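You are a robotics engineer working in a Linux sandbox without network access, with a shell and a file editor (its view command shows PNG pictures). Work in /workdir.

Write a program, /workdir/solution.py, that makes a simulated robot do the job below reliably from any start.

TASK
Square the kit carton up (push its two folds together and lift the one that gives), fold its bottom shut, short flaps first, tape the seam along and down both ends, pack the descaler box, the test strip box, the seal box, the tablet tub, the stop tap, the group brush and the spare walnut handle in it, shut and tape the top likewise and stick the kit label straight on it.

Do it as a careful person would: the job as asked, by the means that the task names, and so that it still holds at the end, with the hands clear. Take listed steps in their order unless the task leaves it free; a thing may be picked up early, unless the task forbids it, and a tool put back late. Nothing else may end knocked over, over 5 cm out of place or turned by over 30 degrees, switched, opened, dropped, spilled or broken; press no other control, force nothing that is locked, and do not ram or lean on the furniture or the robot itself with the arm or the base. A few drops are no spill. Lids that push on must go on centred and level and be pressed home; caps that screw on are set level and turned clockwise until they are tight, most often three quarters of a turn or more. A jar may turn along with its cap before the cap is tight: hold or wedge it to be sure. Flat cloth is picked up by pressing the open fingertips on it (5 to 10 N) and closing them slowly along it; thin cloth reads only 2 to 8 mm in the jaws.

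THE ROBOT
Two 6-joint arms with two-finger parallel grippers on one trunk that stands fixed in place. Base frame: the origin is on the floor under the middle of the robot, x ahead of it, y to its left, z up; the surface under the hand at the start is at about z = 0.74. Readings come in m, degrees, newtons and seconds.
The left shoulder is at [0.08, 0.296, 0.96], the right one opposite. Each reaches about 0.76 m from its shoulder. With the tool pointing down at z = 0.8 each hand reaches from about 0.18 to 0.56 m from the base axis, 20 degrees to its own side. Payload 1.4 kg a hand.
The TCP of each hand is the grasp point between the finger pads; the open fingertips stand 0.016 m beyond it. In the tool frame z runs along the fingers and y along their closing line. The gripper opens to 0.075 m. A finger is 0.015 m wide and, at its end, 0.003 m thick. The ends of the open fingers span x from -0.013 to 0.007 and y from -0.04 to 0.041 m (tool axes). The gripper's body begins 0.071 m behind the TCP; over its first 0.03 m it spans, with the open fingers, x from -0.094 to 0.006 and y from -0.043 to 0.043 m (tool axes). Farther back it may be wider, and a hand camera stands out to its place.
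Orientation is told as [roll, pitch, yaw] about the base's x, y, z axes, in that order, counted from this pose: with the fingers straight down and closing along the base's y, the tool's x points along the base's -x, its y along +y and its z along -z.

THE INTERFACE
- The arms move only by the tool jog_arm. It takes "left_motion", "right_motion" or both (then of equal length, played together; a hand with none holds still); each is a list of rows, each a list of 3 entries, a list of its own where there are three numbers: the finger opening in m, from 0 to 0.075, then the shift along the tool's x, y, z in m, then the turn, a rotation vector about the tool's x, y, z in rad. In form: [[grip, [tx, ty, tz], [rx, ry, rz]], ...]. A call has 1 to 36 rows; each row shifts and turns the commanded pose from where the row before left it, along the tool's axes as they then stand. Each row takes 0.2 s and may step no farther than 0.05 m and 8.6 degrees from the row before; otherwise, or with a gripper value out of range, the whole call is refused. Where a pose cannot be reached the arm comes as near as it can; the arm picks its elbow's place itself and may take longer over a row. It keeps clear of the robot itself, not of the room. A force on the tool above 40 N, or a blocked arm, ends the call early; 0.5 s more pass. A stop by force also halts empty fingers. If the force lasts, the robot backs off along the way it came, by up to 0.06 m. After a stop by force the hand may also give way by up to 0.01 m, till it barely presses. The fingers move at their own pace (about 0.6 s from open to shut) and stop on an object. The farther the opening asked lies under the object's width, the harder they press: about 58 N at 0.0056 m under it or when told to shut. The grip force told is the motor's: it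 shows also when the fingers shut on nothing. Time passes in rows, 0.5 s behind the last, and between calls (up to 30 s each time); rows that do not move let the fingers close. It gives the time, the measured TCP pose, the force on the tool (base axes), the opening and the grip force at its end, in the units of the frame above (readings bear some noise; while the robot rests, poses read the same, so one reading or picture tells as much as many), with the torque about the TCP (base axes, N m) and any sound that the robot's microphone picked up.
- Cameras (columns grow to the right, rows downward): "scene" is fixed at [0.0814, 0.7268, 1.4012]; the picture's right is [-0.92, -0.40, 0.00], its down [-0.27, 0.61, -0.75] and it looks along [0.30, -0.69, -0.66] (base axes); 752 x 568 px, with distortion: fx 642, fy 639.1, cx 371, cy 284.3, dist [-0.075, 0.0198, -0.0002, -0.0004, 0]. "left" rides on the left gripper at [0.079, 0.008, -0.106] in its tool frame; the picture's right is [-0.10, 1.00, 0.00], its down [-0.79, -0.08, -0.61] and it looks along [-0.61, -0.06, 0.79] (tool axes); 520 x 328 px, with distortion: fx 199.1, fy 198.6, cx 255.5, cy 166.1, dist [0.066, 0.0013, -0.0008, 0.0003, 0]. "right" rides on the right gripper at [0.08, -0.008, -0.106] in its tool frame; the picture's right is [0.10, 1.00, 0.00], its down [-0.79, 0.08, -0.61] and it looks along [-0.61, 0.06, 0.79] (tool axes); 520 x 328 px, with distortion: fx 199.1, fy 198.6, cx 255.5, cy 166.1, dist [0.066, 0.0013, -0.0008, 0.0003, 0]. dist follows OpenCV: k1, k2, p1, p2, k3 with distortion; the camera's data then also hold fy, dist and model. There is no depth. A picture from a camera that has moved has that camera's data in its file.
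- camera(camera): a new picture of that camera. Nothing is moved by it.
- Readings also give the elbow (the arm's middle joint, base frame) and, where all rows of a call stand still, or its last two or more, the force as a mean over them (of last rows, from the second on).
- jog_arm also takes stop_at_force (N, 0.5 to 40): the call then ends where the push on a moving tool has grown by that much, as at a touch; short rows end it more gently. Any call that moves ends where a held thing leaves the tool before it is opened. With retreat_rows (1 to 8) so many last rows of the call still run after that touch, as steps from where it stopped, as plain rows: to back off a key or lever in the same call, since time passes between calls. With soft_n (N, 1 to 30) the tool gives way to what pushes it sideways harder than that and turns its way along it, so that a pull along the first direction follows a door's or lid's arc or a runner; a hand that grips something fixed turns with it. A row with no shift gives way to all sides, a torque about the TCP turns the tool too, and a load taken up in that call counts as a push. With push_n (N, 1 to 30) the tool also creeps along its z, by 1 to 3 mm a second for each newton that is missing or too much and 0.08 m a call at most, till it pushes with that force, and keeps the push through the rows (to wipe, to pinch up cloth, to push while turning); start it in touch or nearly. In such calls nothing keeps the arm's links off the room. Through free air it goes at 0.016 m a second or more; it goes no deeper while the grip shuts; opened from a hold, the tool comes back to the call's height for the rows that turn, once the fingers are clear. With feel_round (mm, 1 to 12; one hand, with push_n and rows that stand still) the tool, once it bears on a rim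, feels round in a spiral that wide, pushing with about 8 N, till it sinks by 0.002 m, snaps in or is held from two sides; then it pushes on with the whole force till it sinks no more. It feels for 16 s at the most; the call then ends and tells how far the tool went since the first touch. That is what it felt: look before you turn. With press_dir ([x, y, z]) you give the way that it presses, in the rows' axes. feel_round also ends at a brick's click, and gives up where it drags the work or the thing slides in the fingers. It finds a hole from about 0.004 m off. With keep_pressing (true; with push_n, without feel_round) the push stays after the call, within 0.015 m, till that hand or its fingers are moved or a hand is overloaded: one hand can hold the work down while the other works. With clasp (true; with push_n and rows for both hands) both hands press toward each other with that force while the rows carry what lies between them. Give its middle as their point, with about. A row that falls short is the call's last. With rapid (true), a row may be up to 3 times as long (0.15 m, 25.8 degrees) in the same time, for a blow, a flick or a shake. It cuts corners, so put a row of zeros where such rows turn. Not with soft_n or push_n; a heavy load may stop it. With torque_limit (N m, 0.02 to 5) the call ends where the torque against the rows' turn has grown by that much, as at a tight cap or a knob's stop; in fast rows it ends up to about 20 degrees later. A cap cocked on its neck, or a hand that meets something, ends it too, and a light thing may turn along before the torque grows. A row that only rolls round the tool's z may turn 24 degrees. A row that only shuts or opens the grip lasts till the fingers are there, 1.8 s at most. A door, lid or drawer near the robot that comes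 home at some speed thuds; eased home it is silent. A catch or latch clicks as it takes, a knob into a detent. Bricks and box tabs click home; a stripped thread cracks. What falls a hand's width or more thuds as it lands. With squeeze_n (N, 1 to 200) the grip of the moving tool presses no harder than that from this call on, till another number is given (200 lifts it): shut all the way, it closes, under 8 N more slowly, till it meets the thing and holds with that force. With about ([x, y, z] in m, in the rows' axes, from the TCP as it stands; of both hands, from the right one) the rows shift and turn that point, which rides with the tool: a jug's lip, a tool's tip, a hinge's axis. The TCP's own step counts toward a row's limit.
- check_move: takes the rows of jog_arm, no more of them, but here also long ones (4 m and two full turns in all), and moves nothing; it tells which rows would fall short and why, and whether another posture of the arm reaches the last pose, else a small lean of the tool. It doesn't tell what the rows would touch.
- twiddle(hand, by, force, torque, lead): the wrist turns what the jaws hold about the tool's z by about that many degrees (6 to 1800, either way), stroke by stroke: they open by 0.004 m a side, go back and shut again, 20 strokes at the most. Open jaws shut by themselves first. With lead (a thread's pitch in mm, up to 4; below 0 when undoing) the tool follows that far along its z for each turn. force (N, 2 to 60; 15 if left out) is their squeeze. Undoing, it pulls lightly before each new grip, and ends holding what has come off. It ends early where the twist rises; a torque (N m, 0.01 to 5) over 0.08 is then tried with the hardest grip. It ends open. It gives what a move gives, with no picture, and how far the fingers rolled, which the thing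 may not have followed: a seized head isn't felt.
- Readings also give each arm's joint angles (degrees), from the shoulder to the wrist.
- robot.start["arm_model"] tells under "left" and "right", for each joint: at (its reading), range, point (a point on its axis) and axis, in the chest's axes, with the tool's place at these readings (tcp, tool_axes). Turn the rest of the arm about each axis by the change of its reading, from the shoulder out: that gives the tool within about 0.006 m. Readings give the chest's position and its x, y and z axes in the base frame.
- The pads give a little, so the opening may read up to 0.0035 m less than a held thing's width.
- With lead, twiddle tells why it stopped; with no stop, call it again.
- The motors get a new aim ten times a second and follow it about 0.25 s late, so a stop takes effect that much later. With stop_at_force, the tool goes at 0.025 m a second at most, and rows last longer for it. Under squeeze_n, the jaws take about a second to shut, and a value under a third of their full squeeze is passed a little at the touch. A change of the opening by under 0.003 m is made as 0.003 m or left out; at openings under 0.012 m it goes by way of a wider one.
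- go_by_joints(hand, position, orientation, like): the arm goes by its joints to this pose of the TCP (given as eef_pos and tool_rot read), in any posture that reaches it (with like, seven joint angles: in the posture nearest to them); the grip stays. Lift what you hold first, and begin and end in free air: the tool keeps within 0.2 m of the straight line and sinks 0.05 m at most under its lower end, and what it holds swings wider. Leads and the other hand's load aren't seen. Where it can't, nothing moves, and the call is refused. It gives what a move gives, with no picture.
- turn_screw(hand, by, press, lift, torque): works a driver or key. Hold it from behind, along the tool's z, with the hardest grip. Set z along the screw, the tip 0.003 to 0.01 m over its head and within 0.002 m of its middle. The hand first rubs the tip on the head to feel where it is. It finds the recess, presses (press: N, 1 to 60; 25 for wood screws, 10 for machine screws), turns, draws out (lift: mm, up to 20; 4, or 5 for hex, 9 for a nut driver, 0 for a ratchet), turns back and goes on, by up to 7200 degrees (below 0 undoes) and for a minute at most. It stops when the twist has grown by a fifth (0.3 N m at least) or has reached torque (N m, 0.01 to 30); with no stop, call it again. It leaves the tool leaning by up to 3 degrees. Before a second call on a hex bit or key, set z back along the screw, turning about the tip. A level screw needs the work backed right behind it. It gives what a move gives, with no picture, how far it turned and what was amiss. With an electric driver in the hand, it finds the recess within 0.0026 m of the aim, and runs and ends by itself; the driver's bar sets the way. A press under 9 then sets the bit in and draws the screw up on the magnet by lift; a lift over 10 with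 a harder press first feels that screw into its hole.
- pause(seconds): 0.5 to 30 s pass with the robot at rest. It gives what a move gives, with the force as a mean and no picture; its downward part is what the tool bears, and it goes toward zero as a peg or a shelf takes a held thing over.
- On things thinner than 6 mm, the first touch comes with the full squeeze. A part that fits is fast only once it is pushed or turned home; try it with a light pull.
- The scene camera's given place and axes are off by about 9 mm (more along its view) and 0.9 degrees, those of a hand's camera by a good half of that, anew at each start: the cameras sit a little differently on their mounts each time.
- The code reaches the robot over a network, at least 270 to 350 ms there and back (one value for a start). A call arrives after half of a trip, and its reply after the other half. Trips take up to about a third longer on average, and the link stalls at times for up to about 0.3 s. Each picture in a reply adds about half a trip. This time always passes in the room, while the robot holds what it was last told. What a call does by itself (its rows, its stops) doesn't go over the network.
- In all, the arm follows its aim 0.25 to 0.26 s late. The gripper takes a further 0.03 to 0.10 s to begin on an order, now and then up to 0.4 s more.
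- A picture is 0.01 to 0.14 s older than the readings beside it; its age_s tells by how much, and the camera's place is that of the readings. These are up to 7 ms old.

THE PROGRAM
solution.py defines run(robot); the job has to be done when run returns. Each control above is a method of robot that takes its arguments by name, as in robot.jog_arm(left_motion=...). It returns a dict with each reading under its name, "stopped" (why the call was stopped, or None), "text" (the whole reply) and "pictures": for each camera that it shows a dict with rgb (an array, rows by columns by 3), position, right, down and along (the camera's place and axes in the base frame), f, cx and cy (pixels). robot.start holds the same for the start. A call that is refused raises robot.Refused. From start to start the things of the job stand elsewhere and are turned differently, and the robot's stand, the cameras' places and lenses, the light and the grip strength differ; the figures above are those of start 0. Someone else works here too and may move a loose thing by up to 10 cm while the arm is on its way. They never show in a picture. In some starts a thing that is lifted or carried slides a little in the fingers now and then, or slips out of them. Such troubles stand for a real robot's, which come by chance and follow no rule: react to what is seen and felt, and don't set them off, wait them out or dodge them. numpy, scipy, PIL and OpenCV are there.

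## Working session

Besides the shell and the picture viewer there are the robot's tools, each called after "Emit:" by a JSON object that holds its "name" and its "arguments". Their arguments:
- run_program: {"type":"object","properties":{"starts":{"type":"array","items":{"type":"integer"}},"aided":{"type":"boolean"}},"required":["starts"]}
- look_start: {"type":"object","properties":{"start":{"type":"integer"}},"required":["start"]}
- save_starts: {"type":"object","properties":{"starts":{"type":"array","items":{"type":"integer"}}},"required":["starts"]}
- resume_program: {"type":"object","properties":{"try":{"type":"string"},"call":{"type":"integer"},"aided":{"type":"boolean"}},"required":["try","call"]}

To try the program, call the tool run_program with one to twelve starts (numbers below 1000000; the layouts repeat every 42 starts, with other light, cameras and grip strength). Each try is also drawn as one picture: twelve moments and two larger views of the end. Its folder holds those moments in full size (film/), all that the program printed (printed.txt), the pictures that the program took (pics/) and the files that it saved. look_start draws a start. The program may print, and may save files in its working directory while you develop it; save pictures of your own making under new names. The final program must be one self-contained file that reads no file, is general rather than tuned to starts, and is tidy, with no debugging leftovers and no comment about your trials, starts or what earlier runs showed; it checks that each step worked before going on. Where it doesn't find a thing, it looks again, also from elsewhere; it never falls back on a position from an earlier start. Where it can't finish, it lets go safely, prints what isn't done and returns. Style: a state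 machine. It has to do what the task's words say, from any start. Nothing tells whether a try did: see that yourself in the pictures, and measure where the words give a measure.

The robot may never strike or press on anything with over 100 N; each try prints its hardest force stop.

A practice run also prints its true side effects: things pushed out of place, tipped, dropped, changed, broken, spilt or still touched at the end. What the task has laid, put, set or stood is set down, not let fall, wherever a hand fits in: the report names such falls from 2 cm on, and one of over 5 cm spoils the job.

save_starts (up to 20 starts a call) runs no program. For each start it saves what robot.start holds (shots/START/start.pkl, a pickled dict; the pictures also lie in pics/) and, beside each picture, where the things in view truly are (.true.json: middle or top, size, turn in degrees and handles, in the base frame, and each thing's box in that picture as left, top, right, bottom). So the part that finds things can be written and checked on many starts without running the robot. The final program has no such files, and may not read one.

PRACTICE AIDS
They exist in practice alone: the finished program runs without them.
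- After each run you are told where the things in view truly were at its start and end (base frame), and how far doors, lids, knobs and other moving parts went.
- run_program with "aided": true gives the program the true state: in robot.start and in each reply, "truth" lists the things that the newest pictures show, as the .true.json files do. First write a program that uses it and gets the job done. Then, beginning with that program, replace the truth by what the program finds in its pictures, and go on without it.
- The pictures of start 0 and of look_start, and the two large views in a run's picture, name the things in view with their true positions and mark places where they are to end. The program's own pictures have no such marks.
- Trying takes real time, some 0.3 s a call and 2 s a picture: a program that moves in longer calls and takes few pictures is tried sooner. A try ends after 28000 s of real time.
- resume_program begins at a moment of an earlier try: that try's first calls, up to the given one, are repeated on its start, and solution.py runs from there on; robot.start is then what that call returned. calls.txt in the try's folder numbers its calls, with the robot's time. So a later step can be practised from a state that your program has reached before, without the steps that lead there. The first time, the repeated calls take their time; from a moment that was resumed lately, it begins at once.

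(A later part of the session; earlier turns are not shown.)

```bash
cd /workdir && cat src/survey.py src/carry.py
```

```text
# ---------------------------------------------------------------- looking

def parked(hand):
    return Pose(vec(0.27, 0.42 * hand.arm.side, 0.99), DOWN)


class Watcher(Rig):
    """The robot with what it has seen of the table."""

    def __init__(self, robot):
        super().__init__(robot)
        self.calibration = Calibration()
        self.table_tones, self.edges, self.carton = {}, None, None
        self.items = kit_items()
        self.gun, self.label, self.leaflet = tools()

    def standing_about(self, without=()):
        return [thing for thing in (self.gun, self.label, self.leaflet, *self.items)
                if thing.at is not None and thing not in without]

    def obstacles(self, without=()):
        if self.carton is None:
            return [block(vec(0.6, 0), 0, (0.9, 1.6, 0.1)), block(vec(0.82, 0), 0, (0.4, 1.0, 0.32))]
        blocks = [thing.block() for thing in self.standing_about(without)]
        if "opening" in without:
            return blocks + self.carton.panels()[::3] + self.carton.panels()[1::3]
        return blocks + [self.carton.block()] * ("carton" not in without)

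    def on_the_table(self, points, inside=0.0):
        return ((points[..., :2] > self.edges[0] + inside) & (points[..., :2] < self.edges[1] - inside)).all(-1)

    def picture(self, hand=None):
        name = hand.name if hand else "scene"
        picture = Picture(self.take({**self.reply, "heard": None, **self.robot.camera(camera=name)})["pictures"][name], hand)
        self.calibration.apply([picture])
        for other in self.hands.values():
            if other is not hand:
                middles, radii = other.balls()
                picture.hide(middles[0], radii)
        if name in self.table_tones:
            classify(picture, self.table_tones[name])
        return picture

    def park(self, *hands):
        for hand in hands:
            self.swing(hand, parked(hand))

    def make_way(self, hand, aside=0.25):
        """Parks the other arm, unless it is so far on its own side."""
        other = self.other(hand)
        if other.aim.p[1] * other.arm.side < aside and not other.holds:
            self.park(other)

    def tour(self, hand, poses):
        """Pictures from these poses, taken in a short order."""
        pictures, poses = [], list(poses)
        while poses:
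            pose = poses.pop(int(np.argmin([joint_distance(hand.q, hand.arm.solve(pose)) for pose in poses])))
            self.swing(hand, pose)
            self.pause(0.5)
            pictures.append(self.picture(hand))
        return pictures

    def overview(self, hand):
        """Poses from which a hand's camera shows its half of the table."""
        s = hand.arm.side
        return [view_of(on_table((x, s * y)), 0.36, s * azimuth, elevation) for x, y, azimuth, elevation in
                ((0.28, 0.0, -40, 72), (0.48, 0.0, -30, 65), (0.6, 0.22, -10, 60), (0.3, 0.3, 0, 76), (0.45, 0.45, 20, 68))]

    def calibrate(self):
        """Looks at the room from many postures and learns from it where cameras and hands truly are."""
        self.park(self.left, self.right)
        pictures = [self.picture()]
        chance = np.random.default_rng(int(self.reply["time_s"] // 60) + 1)
        for hand in self.hands.values():
            poses = self.overview(hand)
            while len(poses) < 16:
                target = chance.uniform((0.45, -0.25, TABLE), (0.85, 0.25, 0.95))
                way = target - chance.uniform((0.15, -0.15, 0.92), (0.55, 0.5, 1.25)) * [1, hand.arm.side, 1]
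                pose = view_of(target, norm(way), bearing(way), np.degrees(np.arcsin(-way[2] / norm(way))), chance.uniform(-100, 100))
                if hand.arm.reach(pose) > 8 and self.room(hand, hand.arm.inverse(pose))[0] > 0.04:
                    poses.append(pose)
            pictures += self.tour(hand, poses)
            self.park(hand)
        if self.calibration.fit(pictures) < 1000:
            raise Trouble("the cameras could not be calibrated")
        for hand in self.hands.values():
            hand.arm = self.calibration.arm(hand.name)
            hand.aim = hand.arm.forward(hand.wanted)
        for name in Calibration.PLACE:
            self.table_tones[name] = table_tone([picture for picture in pictures if picture.name == name])
        for picture in pictures:
            classify(picture, self.table_tones[picture.name])
        self.edges = table_edges(pictures)
        return pictures

    def spot(self, thing, pictures, near=vec(0.5, 0), within=0.6):
        """Whether the pictures show a thing round this place. If so, it is known to be there."""
        big = [other.block() for other in self.standing_about([thing]) if other not in self.items]

        def allowed(points):
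            return np.all([self.on_the_table(points, -0.02)] + [distance_to(points, obstacle) > 0 for obstacle in big], 0)
        return thing.find(pictures, near, within, allowed)

    def seek(self, *things, pictures=()):
        """Finds things wherever they are, if need be in new pictures from all round."""
        missing = [thing for thing in things if not (pictures and self.spot(thing, pictures))]
        pictures = []
        for hand in self.hands.values():
            if missing and not len(hand.held):
                poses = [pose + (self.clear_height() - min(pose.tip[2], self.clear_height())) * Z for pose in self.overview(hand)]
                pictures += self.tour(hand, [pose for pose in poses if self.ease({hand: [pose]}) > 0.005])
                self.park(hand)
                missing = [thing for thing in missing if not (pictures and self.spot(thing, pictures))]
        if missing:
            raise Trouble("not found: " + ", ".join(thing.name for thing in missing))

    def clear_height(self):
        return TABLE + 0.05 + (self.carton.block()[2][2] if self.carton else 0.1)

    def take_view(self, hand, points, farthest=0.4, aside=0.12):
        """Takes a hand, so far to its own side of them, to where its camera shows these points."""
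        self.make_way(hand, 0.0)
        s, middle = hand.arm.side, (points.min(0) + points.max(0)) / 2
        poses = {choice: view_of(middle + s * choice[0] * Y, farthest - choice[1], -s * choice[2], choice[3], dip=choice[4])
                 for choice in product((0.0, 0.12), (0, 0.05, 0.1), range(-45, 91, 15), (38, 50, 62, 74), (14, 24))}
        choices = [choice for choice, pose in poses.items() if s * (pose.p - middle)[1] > aside]
        choice, _ = self.easiest(choices, lambda choice: {hand: [poses[choice]]}, gap=OPEN, cost=lambda choice:
                                 0.05 * (1 - in_view(poses[choice], points)) + choice[1] / 20 + abs(choice[3] - 62) / 4000)
        self.swing(hand, poses[choice].opened(OPEN))

    def look_for(self, hand, thing):
        """Looks for a thing round the place where it was, and then everywhere."""
        self.take_view(hand, thing.block()[0] + CORNERS * vec(0.1, 0.1, 0), 0.34, aside=-1.0)
        self.pause(0.5)
        if not self.spot(thing, [self.picture(hand), self.picture()], thing.at, 0.13):
            self.seek(thing)

    def see_carton(self, *expected, **free):
        """Looks at the carton from both sides and takes it to be the expected one that fits best."""
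        expected = expected or (self.carton,)
        self.carton = expected[0]
        pictures, hands = [], [hand for hand in self.hands.values() if not hand.holds]
        for farthest in (0.4, 0.5):
            for hand in hands:
                self.take_view(hand, np.vstack(self.carton.parts()), farthest)
            self.pause(0.5)
            pictures += [self.picture(hand) for hand in (*hands, None)]
            carton, agreement = max((guess.fitted(pictures, **free) for guess in expected), key=lambda fit: fit[1])
            for _ in range(3):
                before = carton
                carton, agreement = carton.fitted(pictures, **free)
                if norm(carton.at - before.at) < 0.005:
                    break
            if agreement > 0.8:
                self.carton = carton
                return pictures
        raise Trouble("the carton does not look as it should")


# ---------------------------------------------------------------- carrying things

LEANS = (0, -15, 15, -28, 28, -36, 36, -43, 42, -50)


def hovering(pose, share=1.0):
    return pose.ahead(-0.04 * share) + 0.035 * share * Z


@dataclass(frozen=True, eq=False)
class Grasp:
    """The tool's pose in a thing's axes, the opening to come with, and how far the shutting jaws turn the thing."""
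    pose: Pose
    gap: float
    twist: float = 0.0

    def at(self, at, yaw):
        return Pose(at + turn(Z, yaw) @ self.pose.p, turn(Z, yaw) @ self.pose.R)


def grasp_of(thing, spin, lean=0.0, tilt=0.0, twist=0.0, slide=0.0):
    """Unspun, the camera is toward the thing's x. A lean points the fingers toward the camera's side, a tilt sideways."""
    R = turn(Z, spin) @ turn(Y, -lean) @ turn(X, tilt) @ tool_axes(-Z, X)
    gap = min((thing.width + 0.02 * abs(sin(twist))) / cos(twist) + 0.022, OPEN)
    lowest = 0.003 + max(0.007 * sin(-lean), 0.013 * sin(lean)) + gap / 2 * abs(sin(tilt))
    return Grasp(Pose(vec(thing.hold[0] + slide, 0, max(thing.hold[1], lowest) - FINGERTIP * R[2, 2]), R), gap, twist)


def spins(thing):
    return range(0, 360, 30 if len(thing.yaws) == 1 else 180)


def outline(thing, at, yaw):
    """Points all over the patch of table that a thing covers."""
    xs, ys = (np.linspace(-size / 2, size / 2, int(size / 0.015) + 2) for size in thing.size[:2])
    return at + (grid(xs, ys, -TABLE).reshape(-1, 3) + thing.offset) @ turn(Z, yaw).T


def balls_of(thing, grasp):
    """Balls that cover a held thing, in the tool's axes."""
    balls = thing.balls
    if balls is None:
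        radius = max(thing.size[2] / 2, 0.016)
        xs, ys = (np.linspace(-1, 1, int(size / 0.04) + 1) * max(size / 2 - 0.6 * radius, 0) * (size > 0.04) for size in thing.size[:2])
        balls = np.array([[x, y, thing.size[2] / 2, radius] for x in xs for y in ys])
    return np.c_[(balls[:, :3] - grasp.pose.p) @ grasp.pose.R, balls[:, 3]]


class Carrier(Watcher):
    """The robot as it picks things up and sets them down."""

    def grasp_ease(self, hand, thing, grasp, at, yaw):
        pose = grasp.at(at, yaw)
        return self.ease({hand: [pose, hovering(pose)]}, [thing], grasp.gap, floor=0.0, touch=0.008)

    def grasps(self, hand, thing, at, yaw, tilts=(0,), leans=LEANS, slides=(0,), most=8):
        """Ways in which a hand can take a thing at this place, the plainest first."""
        twist = np.interp(thing.width, (0.013, 0.03, 0.05), (45, 33, 12)) * (len(thing.yaws) > 1)
        ways = product(spins(thing), leans, tilts, sorted({0, -twist, twist}), {slide * (thing.size[0] > 0.09) for slide in slides})
        rated = []
        for way in sorted(ways, key=lambda way: abs(way[1]) + 2 * abs(way[2]) + 30 * (way[3] != 0) + 500 * abs(way[4])):
            grasp = grasp_of(thing, *way)
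            rated.append((min(self.grasp_ease(hand, thing, grasp, at, yaw + grasp.twist), 0.008), grasp))
            if sum(ease == 0.008 for ease, _ in rated) == most:
                break
        return [grasp for ease, grasp in sorted(rated, key=lambda pair: -pair[0])[:most] if ease > 0]

    def free_places(self, thing, xs, ys, yaws, keep_out):
        """Places on the table where a thing would lie clear of all others."""
        others = [other.block() for other in self.standing_about([thing])]
        for yaw in yaws:
            middles = grid(xs, ys).reshape(-1, 3)
            points = middles[:, None] + outline(thing, np.zeros(3), yaw)
            gap = np.min([distance_to(points, obstacle) - 0.022 for obstacle in others]
                         + [distance_to(points, obstacle) for obstacle in keep_out + STAND], (0, 2))
            yield from ((at, yaw) for at in middles[(gap > 0) & self.on_the_table(points, 0.012).all(-1)])

    def take_up(self, hand, thing, grasp):
        """Picks a thing up; returns False if it turns out to lie elsewhere or the grip fails."""
        at, yaw = thing.at, thing.yaw
        above = lambda share=1.0: hovering(grasp.at(thing.at, thing.yaw + grasp.twist), share).opened(grasp.gap)
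        self.make_way(hand)
        self.swing(hand, above())
        self.pause(0.5)
        if not thing.confirm(self.picture(hand)):
            self.look_for(hand, thing)
            thing.yaw = yaw + wrap(thing.yaw - yaw, thing.yaws.stop) * (len(thing.yaws) > 1)
            if norm(thing.at - at) > 0.012 or abs(thing.yaw - yaw) > 12:
                return False
            self.swing(hand, above())
        pose = above(0.0).opened(None)
        self.move(hand, above(0.6))
        self.settle(hand)
        self.move(hand, pose, step=0.012)
        gripped = lambda: thing.fills(hand.gap)
        if norm(hand.pose.p - pose.p) < 0.008:
            self.set_grip(hand, 0.0, squeeze_n=thing.squeeze)
        if gripped():
            hand.load = thing.weight, (vec(*(thing.offset + np.zeros(3))[:2], thing.size[2] / 2) - grasp.pose.p) @ grasp.pose.R
            self.move(hand, pose, pose + 0.012 * Z, step=0.004)
        if not gripped():
            self.move(hand, pose, step=0.006)
            self.let_go(hand, grasp.gap)
            self.move(hand, hovering(pose))
            self.look_for(hand, thing)
            thing.misses += norm(thing.at - at) < 0.02
            return False
        hand.holds, hand.held, hand.taken_from = (thing, grasp), balls_of(thing, grasp), (thing.at, thing.yaw + grasp.twist)
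        thing.at = None
        self.move(hand, hovering(pose, 0.6), step=0.012, carrying=True)
        return True

    def let_go(self, hand, gap):
        hand.holds, hand.held, hand.load = None, NO_BALLS, (0.0, np.zeros(3))
        self.play({hand: [hand.aim.slack(), hand.aim.slack().opened(gap)]})

    def set_down(self, hand, at, yaw):
        thing, grasp = hand.holds
        pose = grasp.at(at, yaw)
        self.swing(hand, hovering(pose, 0.6), carrying=True)
        self.settle(hand, within=0.003, carrying=True)
        self.move(hand, pose + 0.01 * Z, step=0.012, carrying=True)
        self.move(hand, pose, step=0.004)
        self.let_go(hand, min(thing.width + 0.016, OPEN))
        thing.at, thing.yaw = at, yaw
        self.move(hand, hovering(pose), step=0.02)

    def carry(self, hand, thing, places, ways, suits=lambda at, yaw: True):
        """Takes a thing, by one of the grasps that ways() gives, to the first of these places that the hand
        gets it to and that suits. Returns False if there is none."""
        for _ in range(5):
            grasps = ways()
            grasps = grasps[thing.misses % max(len(grasps), 1):]
            needs = [min(0.008, self.grasp_ease(hand, thing, grasp, thing.at, thing.yaw + grasp.twist) - 0.001) for grasp in grasps]
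            plans = ((grasp, at, yaw) for at, yaw in places for grasp, need in zip(grasps, needs)
                     if self.grasp_ease(hand, thing, grasp, at, yaw) > need)
            plan = next((plan for plan in plans if suits(*plan[1:])), None)
            if plan is None:
                return False
            if self.take_up(hand, thing, plan[0]):
                self.set_down(hand, *plan[1:])
                thing.misses = 0
                return True
        raise Trouble(f"the {thing.name} could not be picked up")

    def at_hand(self, thing, at, yaw, leans=(0, -15, 15, -28)):
        """Whether the left hand can take a thing from this place without leaning much."""
        return any(self.grasp_ease(self.left, thing, grasp_of(thing, spin, lean), at, yaw) > 0.012
                   for lean in leans for spin in spins(thing))

    def move_one(self, things, keep_out, *leans):
        """Takes one of these items to a handy place on the left, outside of these zones, or failing that to any
        place that the left hand gets to. The right hand passes on what the left one cannot take."""
        xs, ys, yaws = np.arange(0.2, 0.72, 0.015), np.arange(-0.1, 0.58, 0.015), range(-180, 180, 30)
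        shoulder, things = self.left.arm.base, sorted(things, key=lambda thing: -thing.at[1])
        tiers = (((0,), (0,), leans), ((0,), (0,), [LEANS]), ((0, -10, 10), (0, -0.03, 0.03), [LEANS]), ((-18, 18, -28, 28), (0, -0.03, 0.03), [LEANS]))
        for (tilts, slides, handy), thing in product(tiers, things):
            hand = next((hand for hand in self.hands.values() if self.grasps(hand, thing, thing.at, thing.yaw, tilts, LEANS, slides, 1)), None)
            if hand is None:
                continue
            places = list(self.free_places(thing, xs, ys, yaws, keep_out if hand is self.left else [self.carton.block()]))
            if hand is self.left:
                places.sort(key=lambda place: max(norm((place[0] - shoulder)[:2]), 0.42) - 0.5 * place[0][1] + 0.3 * place[0][0])
            else:
                places = sorted((place for place in places if place[0][1] > thing.at[1] + 0.04),
                                key=lambda place: norm(place[0] - vec(0.4, 0.1, TABLE)))[:600]
            if self.carry(hand, thing, places, lambda: self.grasps(hand, thing, thing.at, thing.yaw, tilts, LEANS, slides),
                          lambda at, yaw: self.at_hand(thing, at, yaw, *handy)):
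                return
        raise Trouble("no way to move the " + things[0].name)

    def put_aside(self, keep_out):
        """Takes away the items that lie in these zones or out of the left hand's reach."""
        for _ in range(3 * len(self.items)):
            amiss = [thing for thing in self.standing_about() if thing in self.items and
                     (min(distance_to(outline(thing, thing.at, thing.yaw), zone).min() for zone in keep_out) < -0.006
                      or not (norm((thing.at - self.left.arm.base)[:2]) < 0.5 or self.at_hand(thing, thing.at, thing.yaw, LEANS)))]
            if not amiss:
                return
            self.move_one(amiss, keep_out)
        raise Trouble("the table could not be cleared")
```

```bash
cd /workdir && cat src/fold.py
```

```text
# ---------------------------------------------------------------- squaring, turning and folding the carton

ASIDE = 0.047


def flap_axes(inward, edge, lean_in, lean_along):
    """The tool across a flap, fingers down; they lean to point inward and along its edge."""
    return turn(np.cross(inward, Z), lean_in) @ turn(np.cross(edge, Z), lean_along) @ tool_axes(-Z, -edge)


def on_flap(carton, inward, fold, radius, outside=0.0):
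    """The point on an upper flap's middle line at this radius from its hinge, and the way it moves in folding."""
    short = abs(inward @ carton.along) > 0.7
    hinge = carton.middle + (SHORT_HINGE if short else LONG_HINGE) * Z - ((LENGTH if short else WIDTH) + BOARD) / 2 * inward
    way = cos(fold) * inward - sin(fold) * Z
    return hinge + radius * (cos(fold) * Z + sin(fold) * inward) - outside * way, way


def press_pose(hand, point):
    """Shut fingers that stand on a point. The farther and higher it is, the more they lean."""
    reach = point - hand.arm.base
    out = heading(bearing(reach))
    return tip_at(point, tool_axes(-Z + np.interp(norm(reach[:2]) + 0.6 * reach[2], (0.36, 0.52), (0.2, 0.6)) * out, -out))


def fork_pose(carton, skew, depth, aside=0.0):
    """The open right hand with the fold that lifts on its lower finger, `depth` from the tip."""
    u, pitch = carton.along, 68
    slope = lambda degrees: cos(degrees) * u + sin(degrees) * Z
    touch = (carton.at + LENGTH / 2 * u + BOARD * Z - aside * carton.across + WIDTH * slope(skew)
             + BOARD * slope(skew - 90) - depth * slope(max(skew, pitch)))
    fingers = np.interp(skew, (60, 125), (0, 0.4)) * carton.across - slope(pitch)
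    return tip_at(touch + OPEN / 2 * slope(pitch + 90), tool_axes(fingers, -carton.across)), touch


def pin_pose(carton, outside, height):
    """The left hand's shut fingers at the near edge, where the lower flap stands out from under the upper one."""
    u, w = carton.along, carton.across
    return tip_at(carton.at - 0.03 * u - (LONG_HINGE + FLAP + outside) * w + height * Z, tool_axes(-Z + 0.47 * w + 0.27 * u, -u))


def stop_pose(carton, away=0.0, height=0.001):
    """The left hand's shut fingers against the fold that stays down."""
    u = carton.along
    return tip_at(carton.at - (LENGTH / 2 + away) * u + height * Z, tool_axes(-cos(33) * Z + sin(33) * u, -carton.across))


def clasp_pose(hand, point, u, pitch, away=0.0):
    """Shut fingers on a short wall; the point is the middle between both hands."""
    s = hand.arm.side
    lean = turn(-u, pitch) @ np.cross(Z, u)
    return tip_at(point - s * (LENGTH / 2 + BOARD / 2 + away) * u, tool_axes(cos(74) * lean + sin(74) * s * u, s * u))


def short_pinch(hand, carton, raised=0.0):
    """The fingers on both sides of the upright short flap on this hand's side."""
    edge = heading(carton.yaw + carton.skew)
    inward = hand.arm.side * np.cross(edge, Z)
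    point = carton.middle + (SHORT_HINGE + FLAP - 0.02 + raised) * Z - hand.arm.side * (LENGTH + BOARD) / 2 * carton.along
    return Pose(point, flap_axes(inward, edge, 0, 20))


def short_push(hand, carton, fold, force=0.0):
    """The end of the outer finger's pad on a short flap. As the hand sinks, it keeps near the near long flap,
    which then fits in under the camera's arm."""
    inward = hand.arm.side * carton.along
    touch, way = on_flap(carton, inward, fold, 0.06, BOARD / 2)
    touch = touch + 0.002 * inward - np.interp(fold, (0, 45), (0.02, ASIDE)) * carton.across
    R = flap_axes(inward, carton.across, np.interp(fold, (0, 60, 90, 130), (15, 22, 22, 12)), np.interp(fold, (60, 110), (12, 0)))
    gap = np.interp(fold, (70, 105), (0.045, 0.016))
    return tip_at(touch + gap / 2 * np.sign(R[:, 1] @ inward) * R[:, 1], R).opened(gap).pushing(force * way, touch)


def astride(hand, carton, depth, gap, clear=0.0):
    """Open fingers astride a short wall: the outer one so far clear of it, the inner one on its folded flap."""
    inward = hand.arm.side * carton.along
    middle = on_flap(carton, inward, 0, -depth)[0] + ((gap - BOARD) / 2 - clear) * inward - ASIDE * carton.across
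    return tip_at(middle, flap_axes(inward, carton.across, 0, np.interp(depth, (-0.05, 0.0), (15, 0)))).opened(gap)


def long_pinch(carton, side, fold, depth=0.03, lead=0.0):
    """The left hand's fingers on both sides of the near (side 1) or far (side -1) long flap."""
    inward = side * carton.across
    return tip_at(on_flap(carton, inward, fold, FLAP - depth)[0], flap_axes(inward, carton.along, -fold - lead, 25))


def long_push(hand, carton, fold, force=0.0):
    """Shut fingers on a long flap: the left ones on the far flap, the right ones on the near flap."""
    s, u = hand.arm.side, carton.along
    inward = -s * carton.across
    touch, way = on_flap(carton, inward, fold, np.interp(fold, (30, 90), (0.07, 0.064)), BOARD / 2)
    fingers = -Z + 0.4 * inward + 0.9 * u if s > 0 else -Z + 0.7 * inward - 0.4 * u
    return tip_at(touch - s * np.interp(fold, (35, 55, 85), (0.015, 0.025, 0.04)) * u, tool_axes(fingers, -X)).pushing(force * way)


def steps(first, last, size):
    """Even steps from the first value (left out) to the last."""
    return np.linspace(first, last, int(np.ceil(abs(last - first) / size)) + 1)[1:]


class Folder(Carrier):
    """The robot as it works on the carton."""

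    def each(self, pose_of):
        return {hand: pose_of(hand) for hand in self.hands.values()}

    def swing_both(self, poses):
        for hand, pose in poses.items():
            self.swing(hand, pose)

    def slide(self, goal):
        """Presses on the flat or shut carton with both hands and slides it to a new place."""
        start = self.carton
        if start.skew > 45:
            height, ys = start.block()[2][2], (-0.065, -0.04, 0.04, 0.065) if start.standing else (-0.03, 0.03)
            spots = [(vec(-x, y, height), vec(x, -y, height)) for x in (0.095, 0.07) for y in ys]
        else:
            spots = [(vec(a, y, 0.009), vec(a + 0.24, y, 0.01)) for a in (-0.09, -0.03, 0.02) for y in (0.0, -0.08, 0.04)]

        def paths(spot, shares):
            cartons = [start.towards(goal, share) for share in shares]
            return {hand: [press_pose(hand, carton.at + turn(Z, carton.yaw) @ point) for carton in cartons]
                    for hand, point in zip(self.hands.values(), spot)}
        spot, _ = self.easiest(spots, lambda spot: paths(spot, (0, 0.5, 1)), without=["carton"])
        count = int(max(norm(goal.at - start.at) / 0.012, abs(goal.yaw - start.yaw) / 4)) + 2
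        way = paths(spot, np.linspace(0, 1, count))
        self.swing_both(self.each(lambda hand: (way[hand][0] + 0.035 * Z).opened(0.0)))
        self.settle(self.left, self.right, within=0.003)
        force = (-8.0 if start.shut else -3.5) * Z
        self.both(self.each(lambda hand: way[hand][0].pushing(force)), 6)
        self.track(self.each(lambda hand: [pose.pushing(force) for pose in way[hand]]), chunk=5, most=0.8 * norm(force), within=0.004)
        self.both(self.each(lambda hand: way[hand][-1] + 0.04 * Z), 4)
        self.carton = goal

    def pin_down(self, outside, height):
        """Lowers the left fingertips at the flat carton's near edge and then presses; returns their height."""
        pose = pin_pose(self.carton, outside, height)
        self.move(self.left, pose, step=0.003)
        self.both({self.left: pose.pushing(0.5 * self.carton.across - 7 * Z)}, 4)
        return self.left.pose.tip[2] - TABLE

    def pin(self):
        """Feels for the strip of the lower sheet that stands out and presses on it; returns its felt height."""
        carton, left = self.carton, self.left
        table = self.pin_down(0.016, 0.001)
        inside, clear = 0.009, 0.0058
        for _ in range(4):
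            self.move(left, left.aim.slack(), pin_pose(carton, 0.016, table + 0.02))
            hover = table + clear
            for outside in np.linspace(0.014, -inside, 4):
                self.move(left, pin_pose(carton, outside, hover), step=0.004)
                hover += 0.7 * (TABLE + table + clear - left.pose.tip[2])
            height = self.pin_down(-inside, table + 0.0025)
            if height > table + 0.0055:
                clear -= 0.001
            elif height < table + 0.0008:
                inside, clear = inside + 0.004, clear + 0.0005
            else:
                return height
        return None

    def break_open(self):
        """Holds the lower sheet down by its edge and pushes the right fold toward the left one, so that it rises.
        Returns whether the hold lasted."""
        carton, left, right = self.carton, self.left, self.right

        def push(skew, share=1.0):
            pose, touch = fork_pose(carton, skew, np.interp(skew, (10, 60), (0.007, 0.018)), 0.04)
            along, up = np.interp(skew, (2, 25, 60), (3.5, 4, 3.8)), np.interp(skew, (2, 25, 60), (1, 0.6, -0.3))
            return pose.pushing(share * (up * Z - along * (carton.along + 0.45 * carton.across)), touch)
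        ready = push(2).slack() + 0.015 * carton.along
        self.swing_both({left: pin_pose(carton, 0.016, 0.04).opened(0.0), right: (ready + 0.05 * Z).opened(OPEN)})
        self.settle(left, right, within=0.002)
        self.both({left: pin_pose(carton, 0.016, 0.012), right: ready.pushing(-0.5 * Z)}, 5)
        strip = self.pin()
        holding = lambda: strip is not None and left.pose.tip[2] > TABLE + strip - 0.0013
        if holding():
            self.move(right, push(2), step=0.008)
            self.play({right: [push(skew) for skew in steps(2, 35, 3)]})
        held = holding()
        if held:
            self.play({right: [push(skew) for skew in steps(35, 60, 3)]})
            self.play({right: [push(skew, np.interp(skew, (15, 60), (0.1, 0.8))) for skew in steps(60, 10, 5)]})
        elif strip is not None:
            self.play({right: [push(skew, 0) for skew in steps(35, 5, 5)]})
        self.move(right, right.aim.slack() + 0.03 * carton.along + 0.01 * Z, right.aim.slack() + 0.03 * carton.along + 0.06 * Z)
        self.move(left, left.pose + 0.003 * Z, pin_pose(carton, 0.005, 0.06), step=0.015)
        return held

    def push_square(self):
        """Pushes the two folds together, and the short walls on past upright, so that they stay square."""
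        carton, left, right = self.carton, self.left, self.right
        u, first = carton.along, carton.skew
        along = lambda skew: np.interp(skew, (15, 45, 60, 90, 110, 135), (8, 6.5, 5.5, 3.5, 2, 1))
        down = lambda skew: np.interp(skew, (15, 45, 60, 90, 100, 120, 135), (0, 1.5, 2, 4, 6, 5, 4))
        stop = lambda force: stop_pose(carton).pushing(force * u - 2 * Z)

        def push(skew, along, down):
            pose, touch = fork_pose(carton, skew, np.interp(skew, (2, 10, 60, 90, 135), (0.008, 0.016, 0.022, 0.024, 0.034)))
            return pose.pushing(-along * u - down * Z, touch)

        def squeeze(skews, share=1.0):
            self.play({left: [stop(share * along(skew)) for skew in skews],
                       right: [push(skew, share * along(skew), share * down(skew)) for skew in skews]})
        ready = push(first, 0, 0) + 0.025 * u
        self.swing_both({left: stop_pose(carton, 0.025, 0.05).opened(0.0), right: (ready + 0.05 * Z).opened(OPEN)})
        self.both({left: stop_pose(carton, 0.025), right: ready}, 5)
        for force in (2, along(first)):
            self.both({left: stop(force), right: push(first, force, 0)}, 6)
        midway = max(52.0, first + 5)
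        squeeze(steps(first, midway, 2.5))
        if norm(left.pose.tip - right.pose.tip) > norm(left.aim.tip - right.aim.tip) + 0.024:
            squeeze(steps(midway, first, 5), 0.2)
            self.both({left: stop_pose(carton, 0.025, 0.05), right: ready + 0.02 * Z})
            return
        squeeze(steps(midway, max(100.0, midway + 3), 2.5))
        self.move(left, stop_pose(carton, 0.04, 0.04), stop_pose(carton, 0.1, 0.14))
        self.play({right: [push(skew, along(skew), down(skew)) for skew in steps(100, 136, 3)]})
        self.pause(2)
        self.play({right: [push(skew, 0, np.interp(skew, (95, 130), (-3, 2))) for skew in steps(136, 85, 5)]})
        self.move(right, right.aim.slack() + 0.05 * (u + Z))

    def roll_plan(self, carton, x):
        """For rolling the carton away from the robot by a quarter turn: the way of the point between the hands,
        as (point, long axis, pitch), and the carton after it."""
        below = carton.middle[2] - TABLE
        ahead = WIDTH / 2 + BOARD if carton.standing else LONG_HINGE + (BOARD / 2 if carton.shut else FLAP)
        first = carton.middle - 0.035 * carton.across
        way = []
        for angle, lift in [(0, 0), (0, 0.005)] + [(a, 0.012) for a in range(5, 91, 5)] + [(90, 0.006), (90, 0), (90, -0.005)]:
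            point = on_table(first + angle / 90 * (vec(x, 0, 0) - first), below * cos(angle) + (ahead + 0.035) * sin(angle) + lift)
            way.append((point, heading(carton.yaw + angle / 90 * (-90 - carton.yaw)), 37 + angle))
        if carton.standing:
            return way, Carton(on_table((x, 0)), -90.0, 90.0, shut=True)
        return way, Carton(on_table((x, 0)), -90.0, carton.skew, standing=True, shut=carton.shut)

    def roll(self):
        """Clasps the carton by its short walls, off their middle, and lets it turn between the fingertips."""
        places = [x for x in np.arange(0.32, 0.45, 0.01) if x > self.edges[0][0] + 0.11]
        poses = lambda x: self.each(lambda hand: [clasp_pose(hand, *at) for at in self.roll_plan(self.carton, x)[0][10::5]])
        x, _ = self.easiest(places, poses, without=["carton"])
        way, after = self.roll_plan(self.carton, x)
        (first, u, pitch), (last, v, last_pitch) = way[0], way[-2]
        pressing = lambda hand, point, u, pitch: clasp_pose(hand, point, u, pitch).pushing(4 * hand.arm.side * u + 0.5 * Z)
        self.swing_both(self.each(lambda hand: clasp_pose(hand, first + 0.07 * Z, u, pitch + 15, 0.05).opened(0.0)))
        self.both(self.each(lambda hand: clasp_pose(hand, first, u, pitch, 0.025)))
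        self.settle(self.left, self.right, within=0.003)
        self.both(self.each(lambda hand: pressing(hand, *way[0])), 8)
        self.play(self.each(lambda hand: [pressing(hand, *at) for at in way[1:]]))
        self.carton = after
        self.both(self.each(lambda hand: clasp_pose(hand, last, v, last_pitch, 0.04)), 6)
        self.both(self.each(lambda hand: clasp_pose(hand, last + 0.02 * Z, v, last_pitch - 45, 0.08)))

    def steer(self, goal):
        """Takes the open carton by both short flaps, squares it and slides it to a new place."""
        start = self.carton
        self.swing_both(self.each(lambda hand: short_pinch(hand, start, 0.06).opened(0.045)))
        self.settle(self.left, self.right, within=0.003)
        self.both(self.each(lambda hand: short_pinch(hand, start)), 4)
        self.play(self.each(lambda hand: [hand.aim.opened(0.0)]), squeeze_n=30)
        gripped = all(hand.gap > 0.001 for hand in self.hands.values())
        if gripped:
            count = int(max(norm(goal.at - start.at) / 0.012, abs(goal.yaw - start.yaw) / 4)) + 3
            self.track(self.each(lambda hand: [short_pinch(hand, start.towards(goal, share)) for share in np.linspace(0, 1, count)]),
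                       chunk=4, most=6.0, within=0.004)
            self.carton = goal
        self.play(self.each(lambda hand: [hand.aim.opened(0.045)]))
        self.both(self.each(lambda hand: short_pinch(hand, self.carton, 0.06)))
        if not gripped:
            raise Trouble("the short flaps were not gripped")

    def fold_short(self, farthest=135):
        """Folds both short flaps at once, and well past level, as they spring back."""
        carton = self.carton
        force = lambda fold: np.interp(fold, (0, 15, 90, 135), (1, 5.5, 5.5, 7.5))
        ready = lambda hand: short_push(hand, carton, 0) - 0.012 * hand.arm.side * carton.along
        self.swing_both(self.each(lambda hand: (ready(hand) + 0.055 * Z).opened(0.045)))
        self.settle(self.left, self.right, within=0.003)
        self.both(self.each(ready), 4)
        self.play(self.each(lambda hand: [short_push(hand, carton, fold, force(fold)) for fold in (0, *steps(0, farthest, 5))]))
        self.play(self.each(lambda hand: [short_push(hand, carton, fold) for fold in steps(farthest, 60, 8)]))
        self.both(self.each(lambda hand: astride(hand, carton, -0.055, 0.06, 0.008)))
        self.carton = replace(carton, folds=(0.0, 70.0, 0.0, 70.0))

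    def crease_short(self, farthest=152):
        """Squeezes each short flap against its wall so far that it springs back to level."""
        carton, depth = self.carton, 0.032
        self.swing_both(self.each(lambda hand: astride(hand, carton, -0.09, 0.06, 0.008)))
        self.both(self.each(lambda hand: astride(hand, carton, -0.04, 0.06, 0.008)))
        self.settle(self.left, self.right, within=0.002)
        self.play(self.each(lambda hand: [astride(hand, carton, deep, 0.06, 0.008).pushing(np.interp(deep, (-0.02, 0), (0, -6)) * Z)
                                          for deep in steps(-0.04, depth, 0.008)]))
        self.note('down')
        self.track(self.each(lambda hand: [astride(hand, carton, depth, gap).pushing(-5 * Z) for gap in (0.05, 0.042, 0.034, 0.034)]),
                   within=0.002, most=5.0, squeeze_n=200)
        self.note('half')
        hinge = carton.middle[2] + SHORT_HINGE
        gap = lambda hand: BOARD + (hinge - hand.pose.tip[2]) * np.tan(np.radians(180 - farthest))
        self.play(self.each(lambda hand: [astride(hand, carton, depth, gap(hand)).pushing(-5 * Z)] * 2))
        self.note('squeezed')
        self.play(self.each(lambda hand: [astride(hand, carton, depth, gap, 0.004) for gap in (0.036, 0.05)]
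                            + [astride(hand, carton, deep, 0.06, 0.008) for deep in steps(depth, -0.09, 0.02)]))
        self.carton = replace(carton, folds=(carton.folds[0], 90.0, carton.folds[2], 90.0))

    def bend_long(self, side, farthest, goal=None):
        """Pinches a long flap and bends it over; with a goal, then slides the carton there by it."""
        carton, left = self.carton, self.left
        first = carton.folds[1 - side]
        self.make_way(left)
        self.swing(left, long_pinch(carton, side, first, -0.03).opened(0.04))
        self.settle(left, within=0.003)
        self.move(left, long_pinch(carton, side, first), step=0.015)
        self.set_grip(left, 0.0, squeeze_n=200)
        if left.gap < 0.001:
            self.set_grip(left, 0.04)
            self.move(left, long_pinch(carton, side, first, -0.03))
            raise Trouble("a long flap was not gripped")
        self.play({left: [long_pinch(carton, side, fold, lead=min(fold, 5)).pushing(-5 * Z) for fold in (first, *steps(first, farthest, 5))]})
        rest = 0.55 * farthest
        self.play({left: [long_pinch(carton, side, fold).pushing(-2 * Z) for fold in steps(farthest, rest, 5)]})
        if goal is not None:
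            count = int(max(norm(goal.at - carton.at) / 0.012, abs(goal.yaw - carton.yaw) / 4)) + 3
            self.track({left: [long_pinch(carton.towards(goal, share), side, rest) for share in np.linspace(0, 1, count)]}, within=0.004)
            carton = goal
        self.set_grip(left, 0.035)
        self.move(left, long_pinch(carton, side, rest, -0.035))
        folds = list(carton.folds)
        folds[1 - side] = rest
        self.carton = replace(carton, folds=tuple(folds))

    def press_long(self):
        """Pushes both long flaps down together; returns whether they went all the way."""
        carton = self.carton
        first = min(carton.folds[0], carton.folds[2]) - 5
        outward = lambda hand: hand.arm.side * carton.across
        self.swing_both(self.each(lambda hand: (long_push(hand, carton, first) + 0.03 * Z + 0.035 * outward(hand)).opened(0.0)))
        self.settle(self.left, self.right, within=0.003)
        self.both(self.each(lambda hand: long_push(hand, carton, first) + 0.012 * outward(hand)))
        force = lambda fold: np.interp(fold - first, (5, 25, 70), (0, 4.5, 6))
        self.track(self.each(lambda hand: [long_push(hand, carton, fold, force(fold)) for fold in steps(first, 90, 4)]), most=6.0, within=0.006)
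        self.note('pressed')
        down = max(hand.pose.tip[2] for hand in self.hands.values()) < carton.top[2] + 0.014
        self.play(self.each(lambda hand: [long_push(hand, carton, fold) for fold in (80, 70, 60, 50)]))
        self.both(self.each(lambda hand: hand.aim + 0.05 * Z + 0.06 * outward(hand)))
        self.carton = replace(carton, folds=(47.0, carton.folds[1], 47.0, carton.folds[3]))
        return down
```

```bash
cd /workdir && cat src/tape.py src/pack.py src/label.py
```

```text
# ---------------------------------------------------------------- taping

ROLLER, ROLLER_RADIUS = vec(0.235, -0.033, 0.029), 0.0115
SEAM_END = LENGTH / 2 + BOARD / 2
TAIL = 0.055


def gun_grasp(gun):
    return replace(grasp_of(gun, 0, 6), gap=0.06)


def seam_axes(carton):
    """The way that the tape is drawn, the side that the right hand is on, and up."""
    return np.array([-carton.along, -carton.across, Z])


def gun_pose(carton, grasp, place, pitch, force=np.zeros(3)):
    """The right hand with the gun's roller at a place in the seam's axes, the handle raised by `pitch`."""
    way, side, _ = axes = seam_axes(carton)
    nose = -cos(pitch) * way - sin(pitch) * Z
    G, roller = np.column_stack([nose, np.cross(side, nose), side]), carton.top + place @ axes
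    return Pose(roller + G @ (grasp.pose.p - ROLLER), G @ grasp.pose.R).pushing(force @ axes, roller)


def seam_hold(carton, height=0.0, down=0.0, along=0.0):
    """The left hand's open fingers, one on each long flap."""
    pose = tip_at(carton.top + 0.005 * carton.along + height * Z, flap_axes(carton.across, carton.along, 0, 28))
    return pose.pushing(along * carton.along - down * Z)


def side_hold(carton, height=0.0, down=0.0, along=0.0):
    """The left hand's fingers on the far long flap, beside the gun's way."""
    u, w = carton.along, carton.across
    pose = tip_at(carton.top - 0.02 * u + 0.06 * w + height * Z, tool_axes(-Z - 0.58 * w + 0.25 * u, -w))
    return pose.pushing(along * u - down * Z)


def tape_shows(pictures, points, normal, across):
    """For each point on a face of the carton: whether most pictures that show it have it darker orange than the
    board on both sides, or else whether none shows it."""
    patches = points[:, None] + vec(-0.008, 0.008, -0.055, -0.04, 0.04, 0.055)[:, None] * across
    votes = np.zeros(len(points))
    for picture in pictures:
        warmth = picture.sample(np.float32(tones(picture) @ (1, -1, 0)), patches)
        seen = (picture.sample(np.float32(showing(picture, "cardboard", "tape", "orange", "walnut", "brass", "black")), patches) > 0.99).all(1)
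        taped = warmth[:, :2].mean(1) - np.median(warmth[:, 2:], 1) > 0.08
        votes += seen * (unit(picture.place - points) @ normal > 0.2) * np.where(taped, 1, -0.9)
    return votes >= 0


class Stroke:
    """Leads the gun's roller over the carton. The wrist is soft, so each step makes up for what the last fell short."""

    def __init__(self, rig):
        self.rig, self.carton, self.grasp = rig, rig.carton, rig.right.holds[1]
        self.lead = np.zeros(3)

    def place(self):
        pose = self.rig.right.pose
        roller = pose.p + pose.R @ self.grasp.pose.R.T @ (ROLLER - self.grasp.pose.p)
        return seam_axes(self.carton) @ (roller - self.carton.top)

    def to(self, along, up, pitch, push=0.0, down=0.0, pressing=None):
        """One step, with a force along the seam and one downward. On the axis `pressing` the carton sets the place."""
        wanted = vec(along, 0, up)
        pose = gun_pose(self.carton, self.grasp, wanted + self.lead, pitch, vec(push, 0, -down))
        self.rig.move(self.rig.right, pose, step=0.012, turn_step=5, carrying=True)
        miss = wanted - self.place()
        if pressing is not None:
            miss[pressing] = -0.8 * self.lead[pressing]
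        self.lead = np.clip(self.lead + 0.6 * miss, -0.04, 0.04)
        return self.place()


class Taper(Folder):
    """The robot with the tape gun."""

    def taping_spot(self, spots):
        """The spot that the carton can be slid to by a flap and where a stroke is easiest."""
        wall, grasp = SEAM_END + ROLLER_RADIUS, gun_grasp(self.gun)
        places = ((-wall - 0.04, -0.04, 106), (-wall, 0.012, 104), (wall - 0.02, 0.012, 34), (wall, -TAIL, 32), (wall + 0.02, -TAIL, 62))

        def paths(carton):
            return {self.left: [seam_hold(carton, 0.08), seam_hold(carton), *[side_hold(carton)] * 3, long_pinch(carton, 1, 29, -0.02),
                                long_push(self.left, carton, 20) + 0.02 * (Z + carton.across)],
                    self.right: [gun_pose(carton, grasp, vec(along, 0, up), pitch) for along, up, pitch in places] + [parked(self.right)] * 2}
        held, self.right.held = self.right.held, balls_of(self.gun, grasp)
        spot, _ = self.easiest(spots, paths, lambda carton: carton.at[0] / 6 + abs(carton.yaw + 35) / 2000, without=["carton"])
        self.right.held = held
        return spot

    def tape_up_the_end(self, stroke):
        """Rolls the tape up the right end and over its edge. The force is eased there, or the roller would leap."""
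        carton, left, wall = self.carton, self.left, -SEAM_END - ROLLER_RADIUS
        self.swing(left, seam_hold(carton, 0.085).opened(0.06))
        self.swing(self.right, gun_pose(carton, stroke.grasp, vec(wall - 0.04, 0, -0.04), 106), carrying=True)
        self.settle(left, within=0.003)
        self.move(left, seam_hold(carton, 0.045), seam_hold(carton, 0.02, 6), seam_hold(carton, 0, 14), step=0.008)
        for short in (0.025, 0.025, 0.005):
            stroke.to(wall - short, -TAIL, 106)
        stroke.to(wall, -TAIL, 106, 3, pressing=0)
        self.move(left, seam_hold(carton, 0, 16, 4))
        wall = stroke.to(wall, -TAIL, 106, 7, pressing=0)[0]
        for up in steps(-TAIL, 0.012, 0.0065):
            if stroke.to(wall, up, 106, np.interp(up, (-0.024, -0.008), (7, 2)), pressing=0)[0] > wall + 0.005:
                break
        self.move(left, seam_hold(carton, 0, 16))
        for _ in range(5):
            if abs(stroke.to(wall + 0.02, 0.008, 102, 1, 1, 2)[0] - wall - 0.02) < 0.003:
                break
        for along, down in ((0.02, 4), (0.02, 8), (0.028, 9), (0.04, 10)):
            stroke.to(wall + along, 0.008, 106 - 300 * along, 1.5, down, 2)
        return wall + along

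    def tape_along(self, stroke, first):
        """Moves the holding hand aside and rolls the tape along the seam; returns the roller's height."""
        carton, left = self.carton, self.left
        self.move(left, left.pose + 0.01 * Z, left.pose + 0.04 * Z - 0.02 * carton.along, step=0.02)
        self.move(left, side_hold(carton, 0.03).opened(0.03), side_hold(carton), side_hold(carton, 0, 14), step=0.015)
        top = stroke.place()[2]
        for along in (*steps(first, 0.095, 0.018), 0.101, 0.107):
            height = stroke.to(along, top, np.interp(along, (first, 0.09), (92, 34)), 2, 7, 2)[2]
            top = max(height, top - 0.002)
        return top

    def tape_down_the_end(self, stroke, top):
        """Rolls the tape over the left edge and down that end, and tips the gun so that its blade cuts."""
        carton, left, r = self.carton, self.left, ROLLER_RADIUS
        self.move(left, side_hold(carton, 0, 16, -3))
        for along in steps(0.103, SEAM_END + 0.03, 0.004):
            if stroke.to(along, top, 32, 1.5, 1, 2)[2] < top - 0.006:
                break
        wall = stroke.place()[0] + 0.002
        for push in (0, 0, -3, -7):
            wall = stroke.to(wall, top - r - 0.008, 32, push, 1, 0)[0]
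        for up in steps(top - r - 0.008, top - r - TAIL + 0.008, 0.008):
            stroke.to(wall, up, 32, -7, 2, 0)
        self.heard = ""
        for pitch in (41, 49, 56, 63, 70):
            stroke.to(wall + max(0.0, 0.0314 * cos(112.5 - pitch) - r), up, pitch, -6, pressing=0)
            if "snap" in self.heard:
                break
        self.move(left, side_hold(carton, 0, 16))
        stroke.to(wall + 0.04, up, pitch)
        self.move(left, left.pose + 0.01 * Z, left.pose + 0.05 * Z + 0.03 * carton.across, step=0.02)
        self.move(self.right, gun_pose(carton, stroke.grasp, vec(wall + 0.03, 0, 0.06), 60), carrying=True)

    def tape_holds(self, pictures):
        """Looks at both ends of the carton; tells whether tape lies down them and all along the seam."""
        carton, pictures = self.carton, list(pictures)
        u, w = carton.along, carton.across
        for hand in self.hands.values():
            s = hand.arm.side
            poses = [view_of(carton.top - s * SEAM_END * u - 0.02 * Z, distance, bearing(s * u) + aside, elevation, dip=26)
                     for elevation in (45, 55, 65) for aside in (0, -20, 20, -40, 40) for distance in (0.2, 0.16)]
            best, _ = self.easiest(range(len(poses)), lambda k: {hand: [poses[k]]}, lambda k: k / 1500, gap=OPEN)
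            self.swing(hand, poses[best].opened(OPEN))
            self.pause(0.5)
            pictures.append(self.picture(hand))
        self.tape_pictures = pictures
        self.tape_votes = [tape_shows(pictures, carton.top + np.linspace(-0.11, 0.11, 23)[:, None] * u, Z, w)] + [
            tape_shows(pictures, carton.top + s * (SEAM_END + BOARD / 2) * u - steps(0.01, 0.038, 0.007)[:, None] * Z, s * u, w) for s in (-1, 1)]
        return all(votes.all() for votes in self.tape_votes)

    def draw_tape(self):
        """Holds the long flaps down and draws one strip up the right end, along the seam and down the left end."""
        stroke = Stroke(self)
        self.tape_down_the_end(stroke, self.tape_along(stroke, self.tape_up_the_end(stroke)))
        self.carton = replace(self.carton, folds=(90.0,) * 4)


# ---------------------------------------------------------------- packing

FLOOR = 2 * BOARD
UPRIGHT = (-4, 1, -9)

# In the order of packing: the shift along the item's own x, the place across the carton and the height of what it
# rests on. All stay near the middle of the carton's length, since the short flaps dip in at its ends as they are folded.
SLOTS = {"descaler box": (0.0, -0.055, 0.0),
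         "test strip box": (0.0, 0.058, 0.0),
         "spare walnut handle": (0.004, 0.02, 0.0),
         "group brush": (-0.013, -0.012, 0.0),
         "seal box": (0.0, 0.052, 0.024),
         "tablet tub": (0.0, -0.05, 0.034),
         "stop tap": (0.0, 0.046, 0.05)}


def slot_of(carton, thing, grasp, flip):
    """An item's place and turn in the carton."""
    shift, aside, base = SLOTS[thing.name]
    yaw = carton.yaw + flip - bearing(grasp.pose.R[:, 0])
    return carton.at + shift * heading(yaw) + aside * carton.across + (FLOOR + base) * Z, yaw


def way_in(carton, thing, grasp, flip, tilt, shoulder):
    """Poses from above the flaps down to an item's slot. The hand is long, so it lies along the carton, and near
    a wall it tilts toward the middle. High up it leans away from the shoulder, to spare the wrist."""
    _, aside, base = SLOTS[thing.name]
    (at, yaw), outward = slot_of(carton, thing, grasp, flip), np.sign(aside) * carton.across
    level, edge, depth = grasp.at(at, yaw), at - thing.width / 2 * outward, carton.block()[2][2] - FLOOR - base

    def turned(axis, degrees):
        return Pose(edge + turn(axis, degrees) @ (level.p - edge), turn(axis, degrees) @ level.R)
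    pose, half = (turned(np.cross(outward, Z), share * tilt) for share in (1, 0.4))
    above = turned(np.cross(at - shoulder, Z), 9) + (depth + 0.024) * Z - 0.6 * aside * carton.across
    return [above, half + (depth - 0.06) * Z - 0.4 * aside * carton.across, pose + 0.04 * Z, pose]


class Packer(Taper):
    """The robot as it puts the items into the open carton."""

    def easiest_way_in(self, thing, grasp):
        """The way to an item's slot, the slot, and the margin."""
        way = lambda choice: way_in(self.carton, thing, grasp, *choice, self.left.arm.base)
        choice, ease = self.easiest(list(product((0, 180), range(0, 28, 3))), lambda choice: {self.left: way(choice)},
                                    lambda choice: choice[1] / 2500, without=["opening"], gap=thing.width + 0.004, touch=0.007)
        return way(choice), slot_of(self.carton, thing, grasp, choice[0]), ease

    def go_in(self, way, **options):
        left, pose = self.left, way[-1]
        self.settle(left, within=0.003, **options)
        self.move(left, *way[1:-1], step=0.02, **options)
        self.settle(left, **options)
        self.move(left, pose + 0.012 * Z, step=0.012, **options)
        self.move(left, pose, step=0.004)

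    def come_out(self, way):
        self.let_go(self.left, self.left.gap + 0.009)
        self.move(self.left, way[-2], step=0.015)
        self.move(self.left, way[1], way[0])

    def lies_off(self, thing, at, yaw):
        """How far along the carton the left camera shows an item from its slot; None if it does not show it."""
        self.pause(0.5)
        parts_of = lambda values: [part + (at[2] - TABLE) * Z for part in thing.placed(values)]
        values, agreement, _ = fit_outline(parts_of, (*at[:2], yaw), (0.005, 0.005, 4.0), [self.picture(self.left)], thing.materials, -0.6)
        self.fit = values, agreement
        return (on_table(values) - at) @ self.carton.along if agreement > 0.0 else None

    def put_in(self, thing):
        """Sets an item down in its slot, or else makes it readier for that."""
        left = self.left
        grasps = [grasp for grasp in self.grasps(left, thing, thing.at, thing.yaw, leans=UPRIGHT) if not grasp.twist]
        grasps = grasps[thing.misses % max(len(grasps), 1):]
        grasp = next((grasp for grasp in grasps if self.easiest_way_in(thing, grasp)[2] > 0.004), None)
        if grasp is None:
            return self.move_one([thing], [grown(self.carton.block(), 0.06)], UPRIGHT[:1])
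        way, slot, _ = self.easiest_way_in(thing, grasp)
        if not self.take_up(left, thing, grasp):
            return
        self.swing(left, way[0], carrying=True)
        self.go_in(way, carrying=True)
        self.come_out(way)
        self.lies_off(thing, *slot)


# ---------------------------------------------------------------- the label

LABEL_LENGTH, LABEL_WIDTH, FEEDER_HEIGHT, PINCH = 0.114, 0.076, 0.075, 0.016
FREE_LENGTH = LABEL_LENGTH - PINCH


def label_pinch(tip, way, pitch):
    """The right hand with one finger over and one under the label's end."""
    return tip_at(tip, tool_axes(cos(pitch) * way - sin(pitch) * Z, np.cross(Z, way)))


def label_place(carton):
    """The middle of the near long flap."""
    return carton.top - 0.043 * carton.across


def laying_pose(carton, height):
    """The right hand so high over the carton that the label bends down to its place."""
    span = FREE_LENGTH - 0.6 * min(height, 0.056) ** 2 / FREE_LENGTH
    return label_pinch(label_place(carton) + (span - LABEL_LENGTH / 2) * carton.along + height * Z, -carton.along, 35)


def wiping_pose(carton, along, aside, height=0.0):
    """The left hand's shut fingers on the label, leaning so that their smooth side touches it."""
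    u = carton.along
    return tip_at(label_place(carton) + along * u + aside * carton.across + height * Z, tool_axes(u - Z, -carton.across))


class Labeller(Packer):
    """The robot as it sticks the label on."""

    def peel_label(self):
        """Pinches the end that stands out from the feeder and lifts the label off."""
        right, way = self.right, heading(self.label.yaw + 90)
        tip = self.label.at + FEEDER_HEIGHT * Z + (PINCH - 0.002 - LABEL_LENGTH / 2) * way
        lifted = tip + 0.03 * way + 0.085 * Z
        pitch, _ = self.easiest(range(20, 46, 5), lambda pitch: {right: [label_pinch(at, way, pitch) for at in (tip - 0.04 * way, lifted)]},
                                lambda pitch: pitch / 2500, without=[self.label], gap=0.03)
        pinch = label_pinch(tip, way, pitch)
        self.swing(right, (pinch - 0.045 * way + 0.05 * Z).opened(0.03))
        self.move(right, pinch - 0.035 * way)
        self.settle(right)
        self.move(right, pinch, step=0.01)
        self.settle(right)
        self.set_grip(right, 0.0, squeeze_n=200)
        self.move(right, label_pinch(lifted, way, pitch), step=0.005)
        self.move(right, right.aim + 0.04 * Z - 0.08 * way, step=0.015)

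    def lay_label(self):
        """Lowers the label's free end on the carton, holds it down with the left hand and lets go of the other end."""
        carton, left, right = self.carton, self.left, self.right
        self.swing(right, laying_pose(carton, 0.13))
        self.move(right, laying_pose(carton, 0.085))
        self.settle(right)
        self.play({right: [laying_pose(carton, height) for height in steps(0.085, 0.012, 0.005)]})
        self.swing(left, wiping_pose(carton, -0.035, 0, 0.04).opened(0.0))
        self.settle(left, within=0.003)
        self.move(left, wiping_pose(carton, -0.035, 0), wiping_pose(carton, -0.035, 0).pushing(-6 * Z), step=0.01)
        self.set_grip(right, 0.012)
        self.move(right, right.aim + 0.035 * carton.along, step=0.004)
        self.move(right, right.aim + 0.04 * carton.along + 0.05 * Z)
        self.move(left, wiping_pose(carton, -0.035, 0, 0.03))
        self.park(right)

    def wipe_label(self):
        """Rubs the label down, lane by lane from its middle outward."""
        carton, end = self.carton, LABEL_LENGTH / 2 + 0.004
        for aside in (0.0, 0.014, -0.014, 0.029, -0.029):
            first, last = (wiping_pose(carton, along, aside) for along in (end, -end))
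            self.move(self.left, first + 0.02 * Z, first, first.pushing(-5 * Z), last.pushing(-5 * Z), last + 0.02 * Z, step=0.012)
            self.note('wiped')

    def label_fit(self, pictures):
        """The label's place and turn on the carton's top, and how well the pictures agree with them."""
        carton = self.carton
        parts_of = lambda values: [part + (carton.top[2] - TABLE - FEEDER_HEIGHT) * Z for part in self.label.placed(values)]
        return fit_outline(parts_of, (*label_place(carton)[:2], carton.yaw + 90), (0.008, 0.008, 4.0), pictures, ["white"], -0.8)[:2]
```

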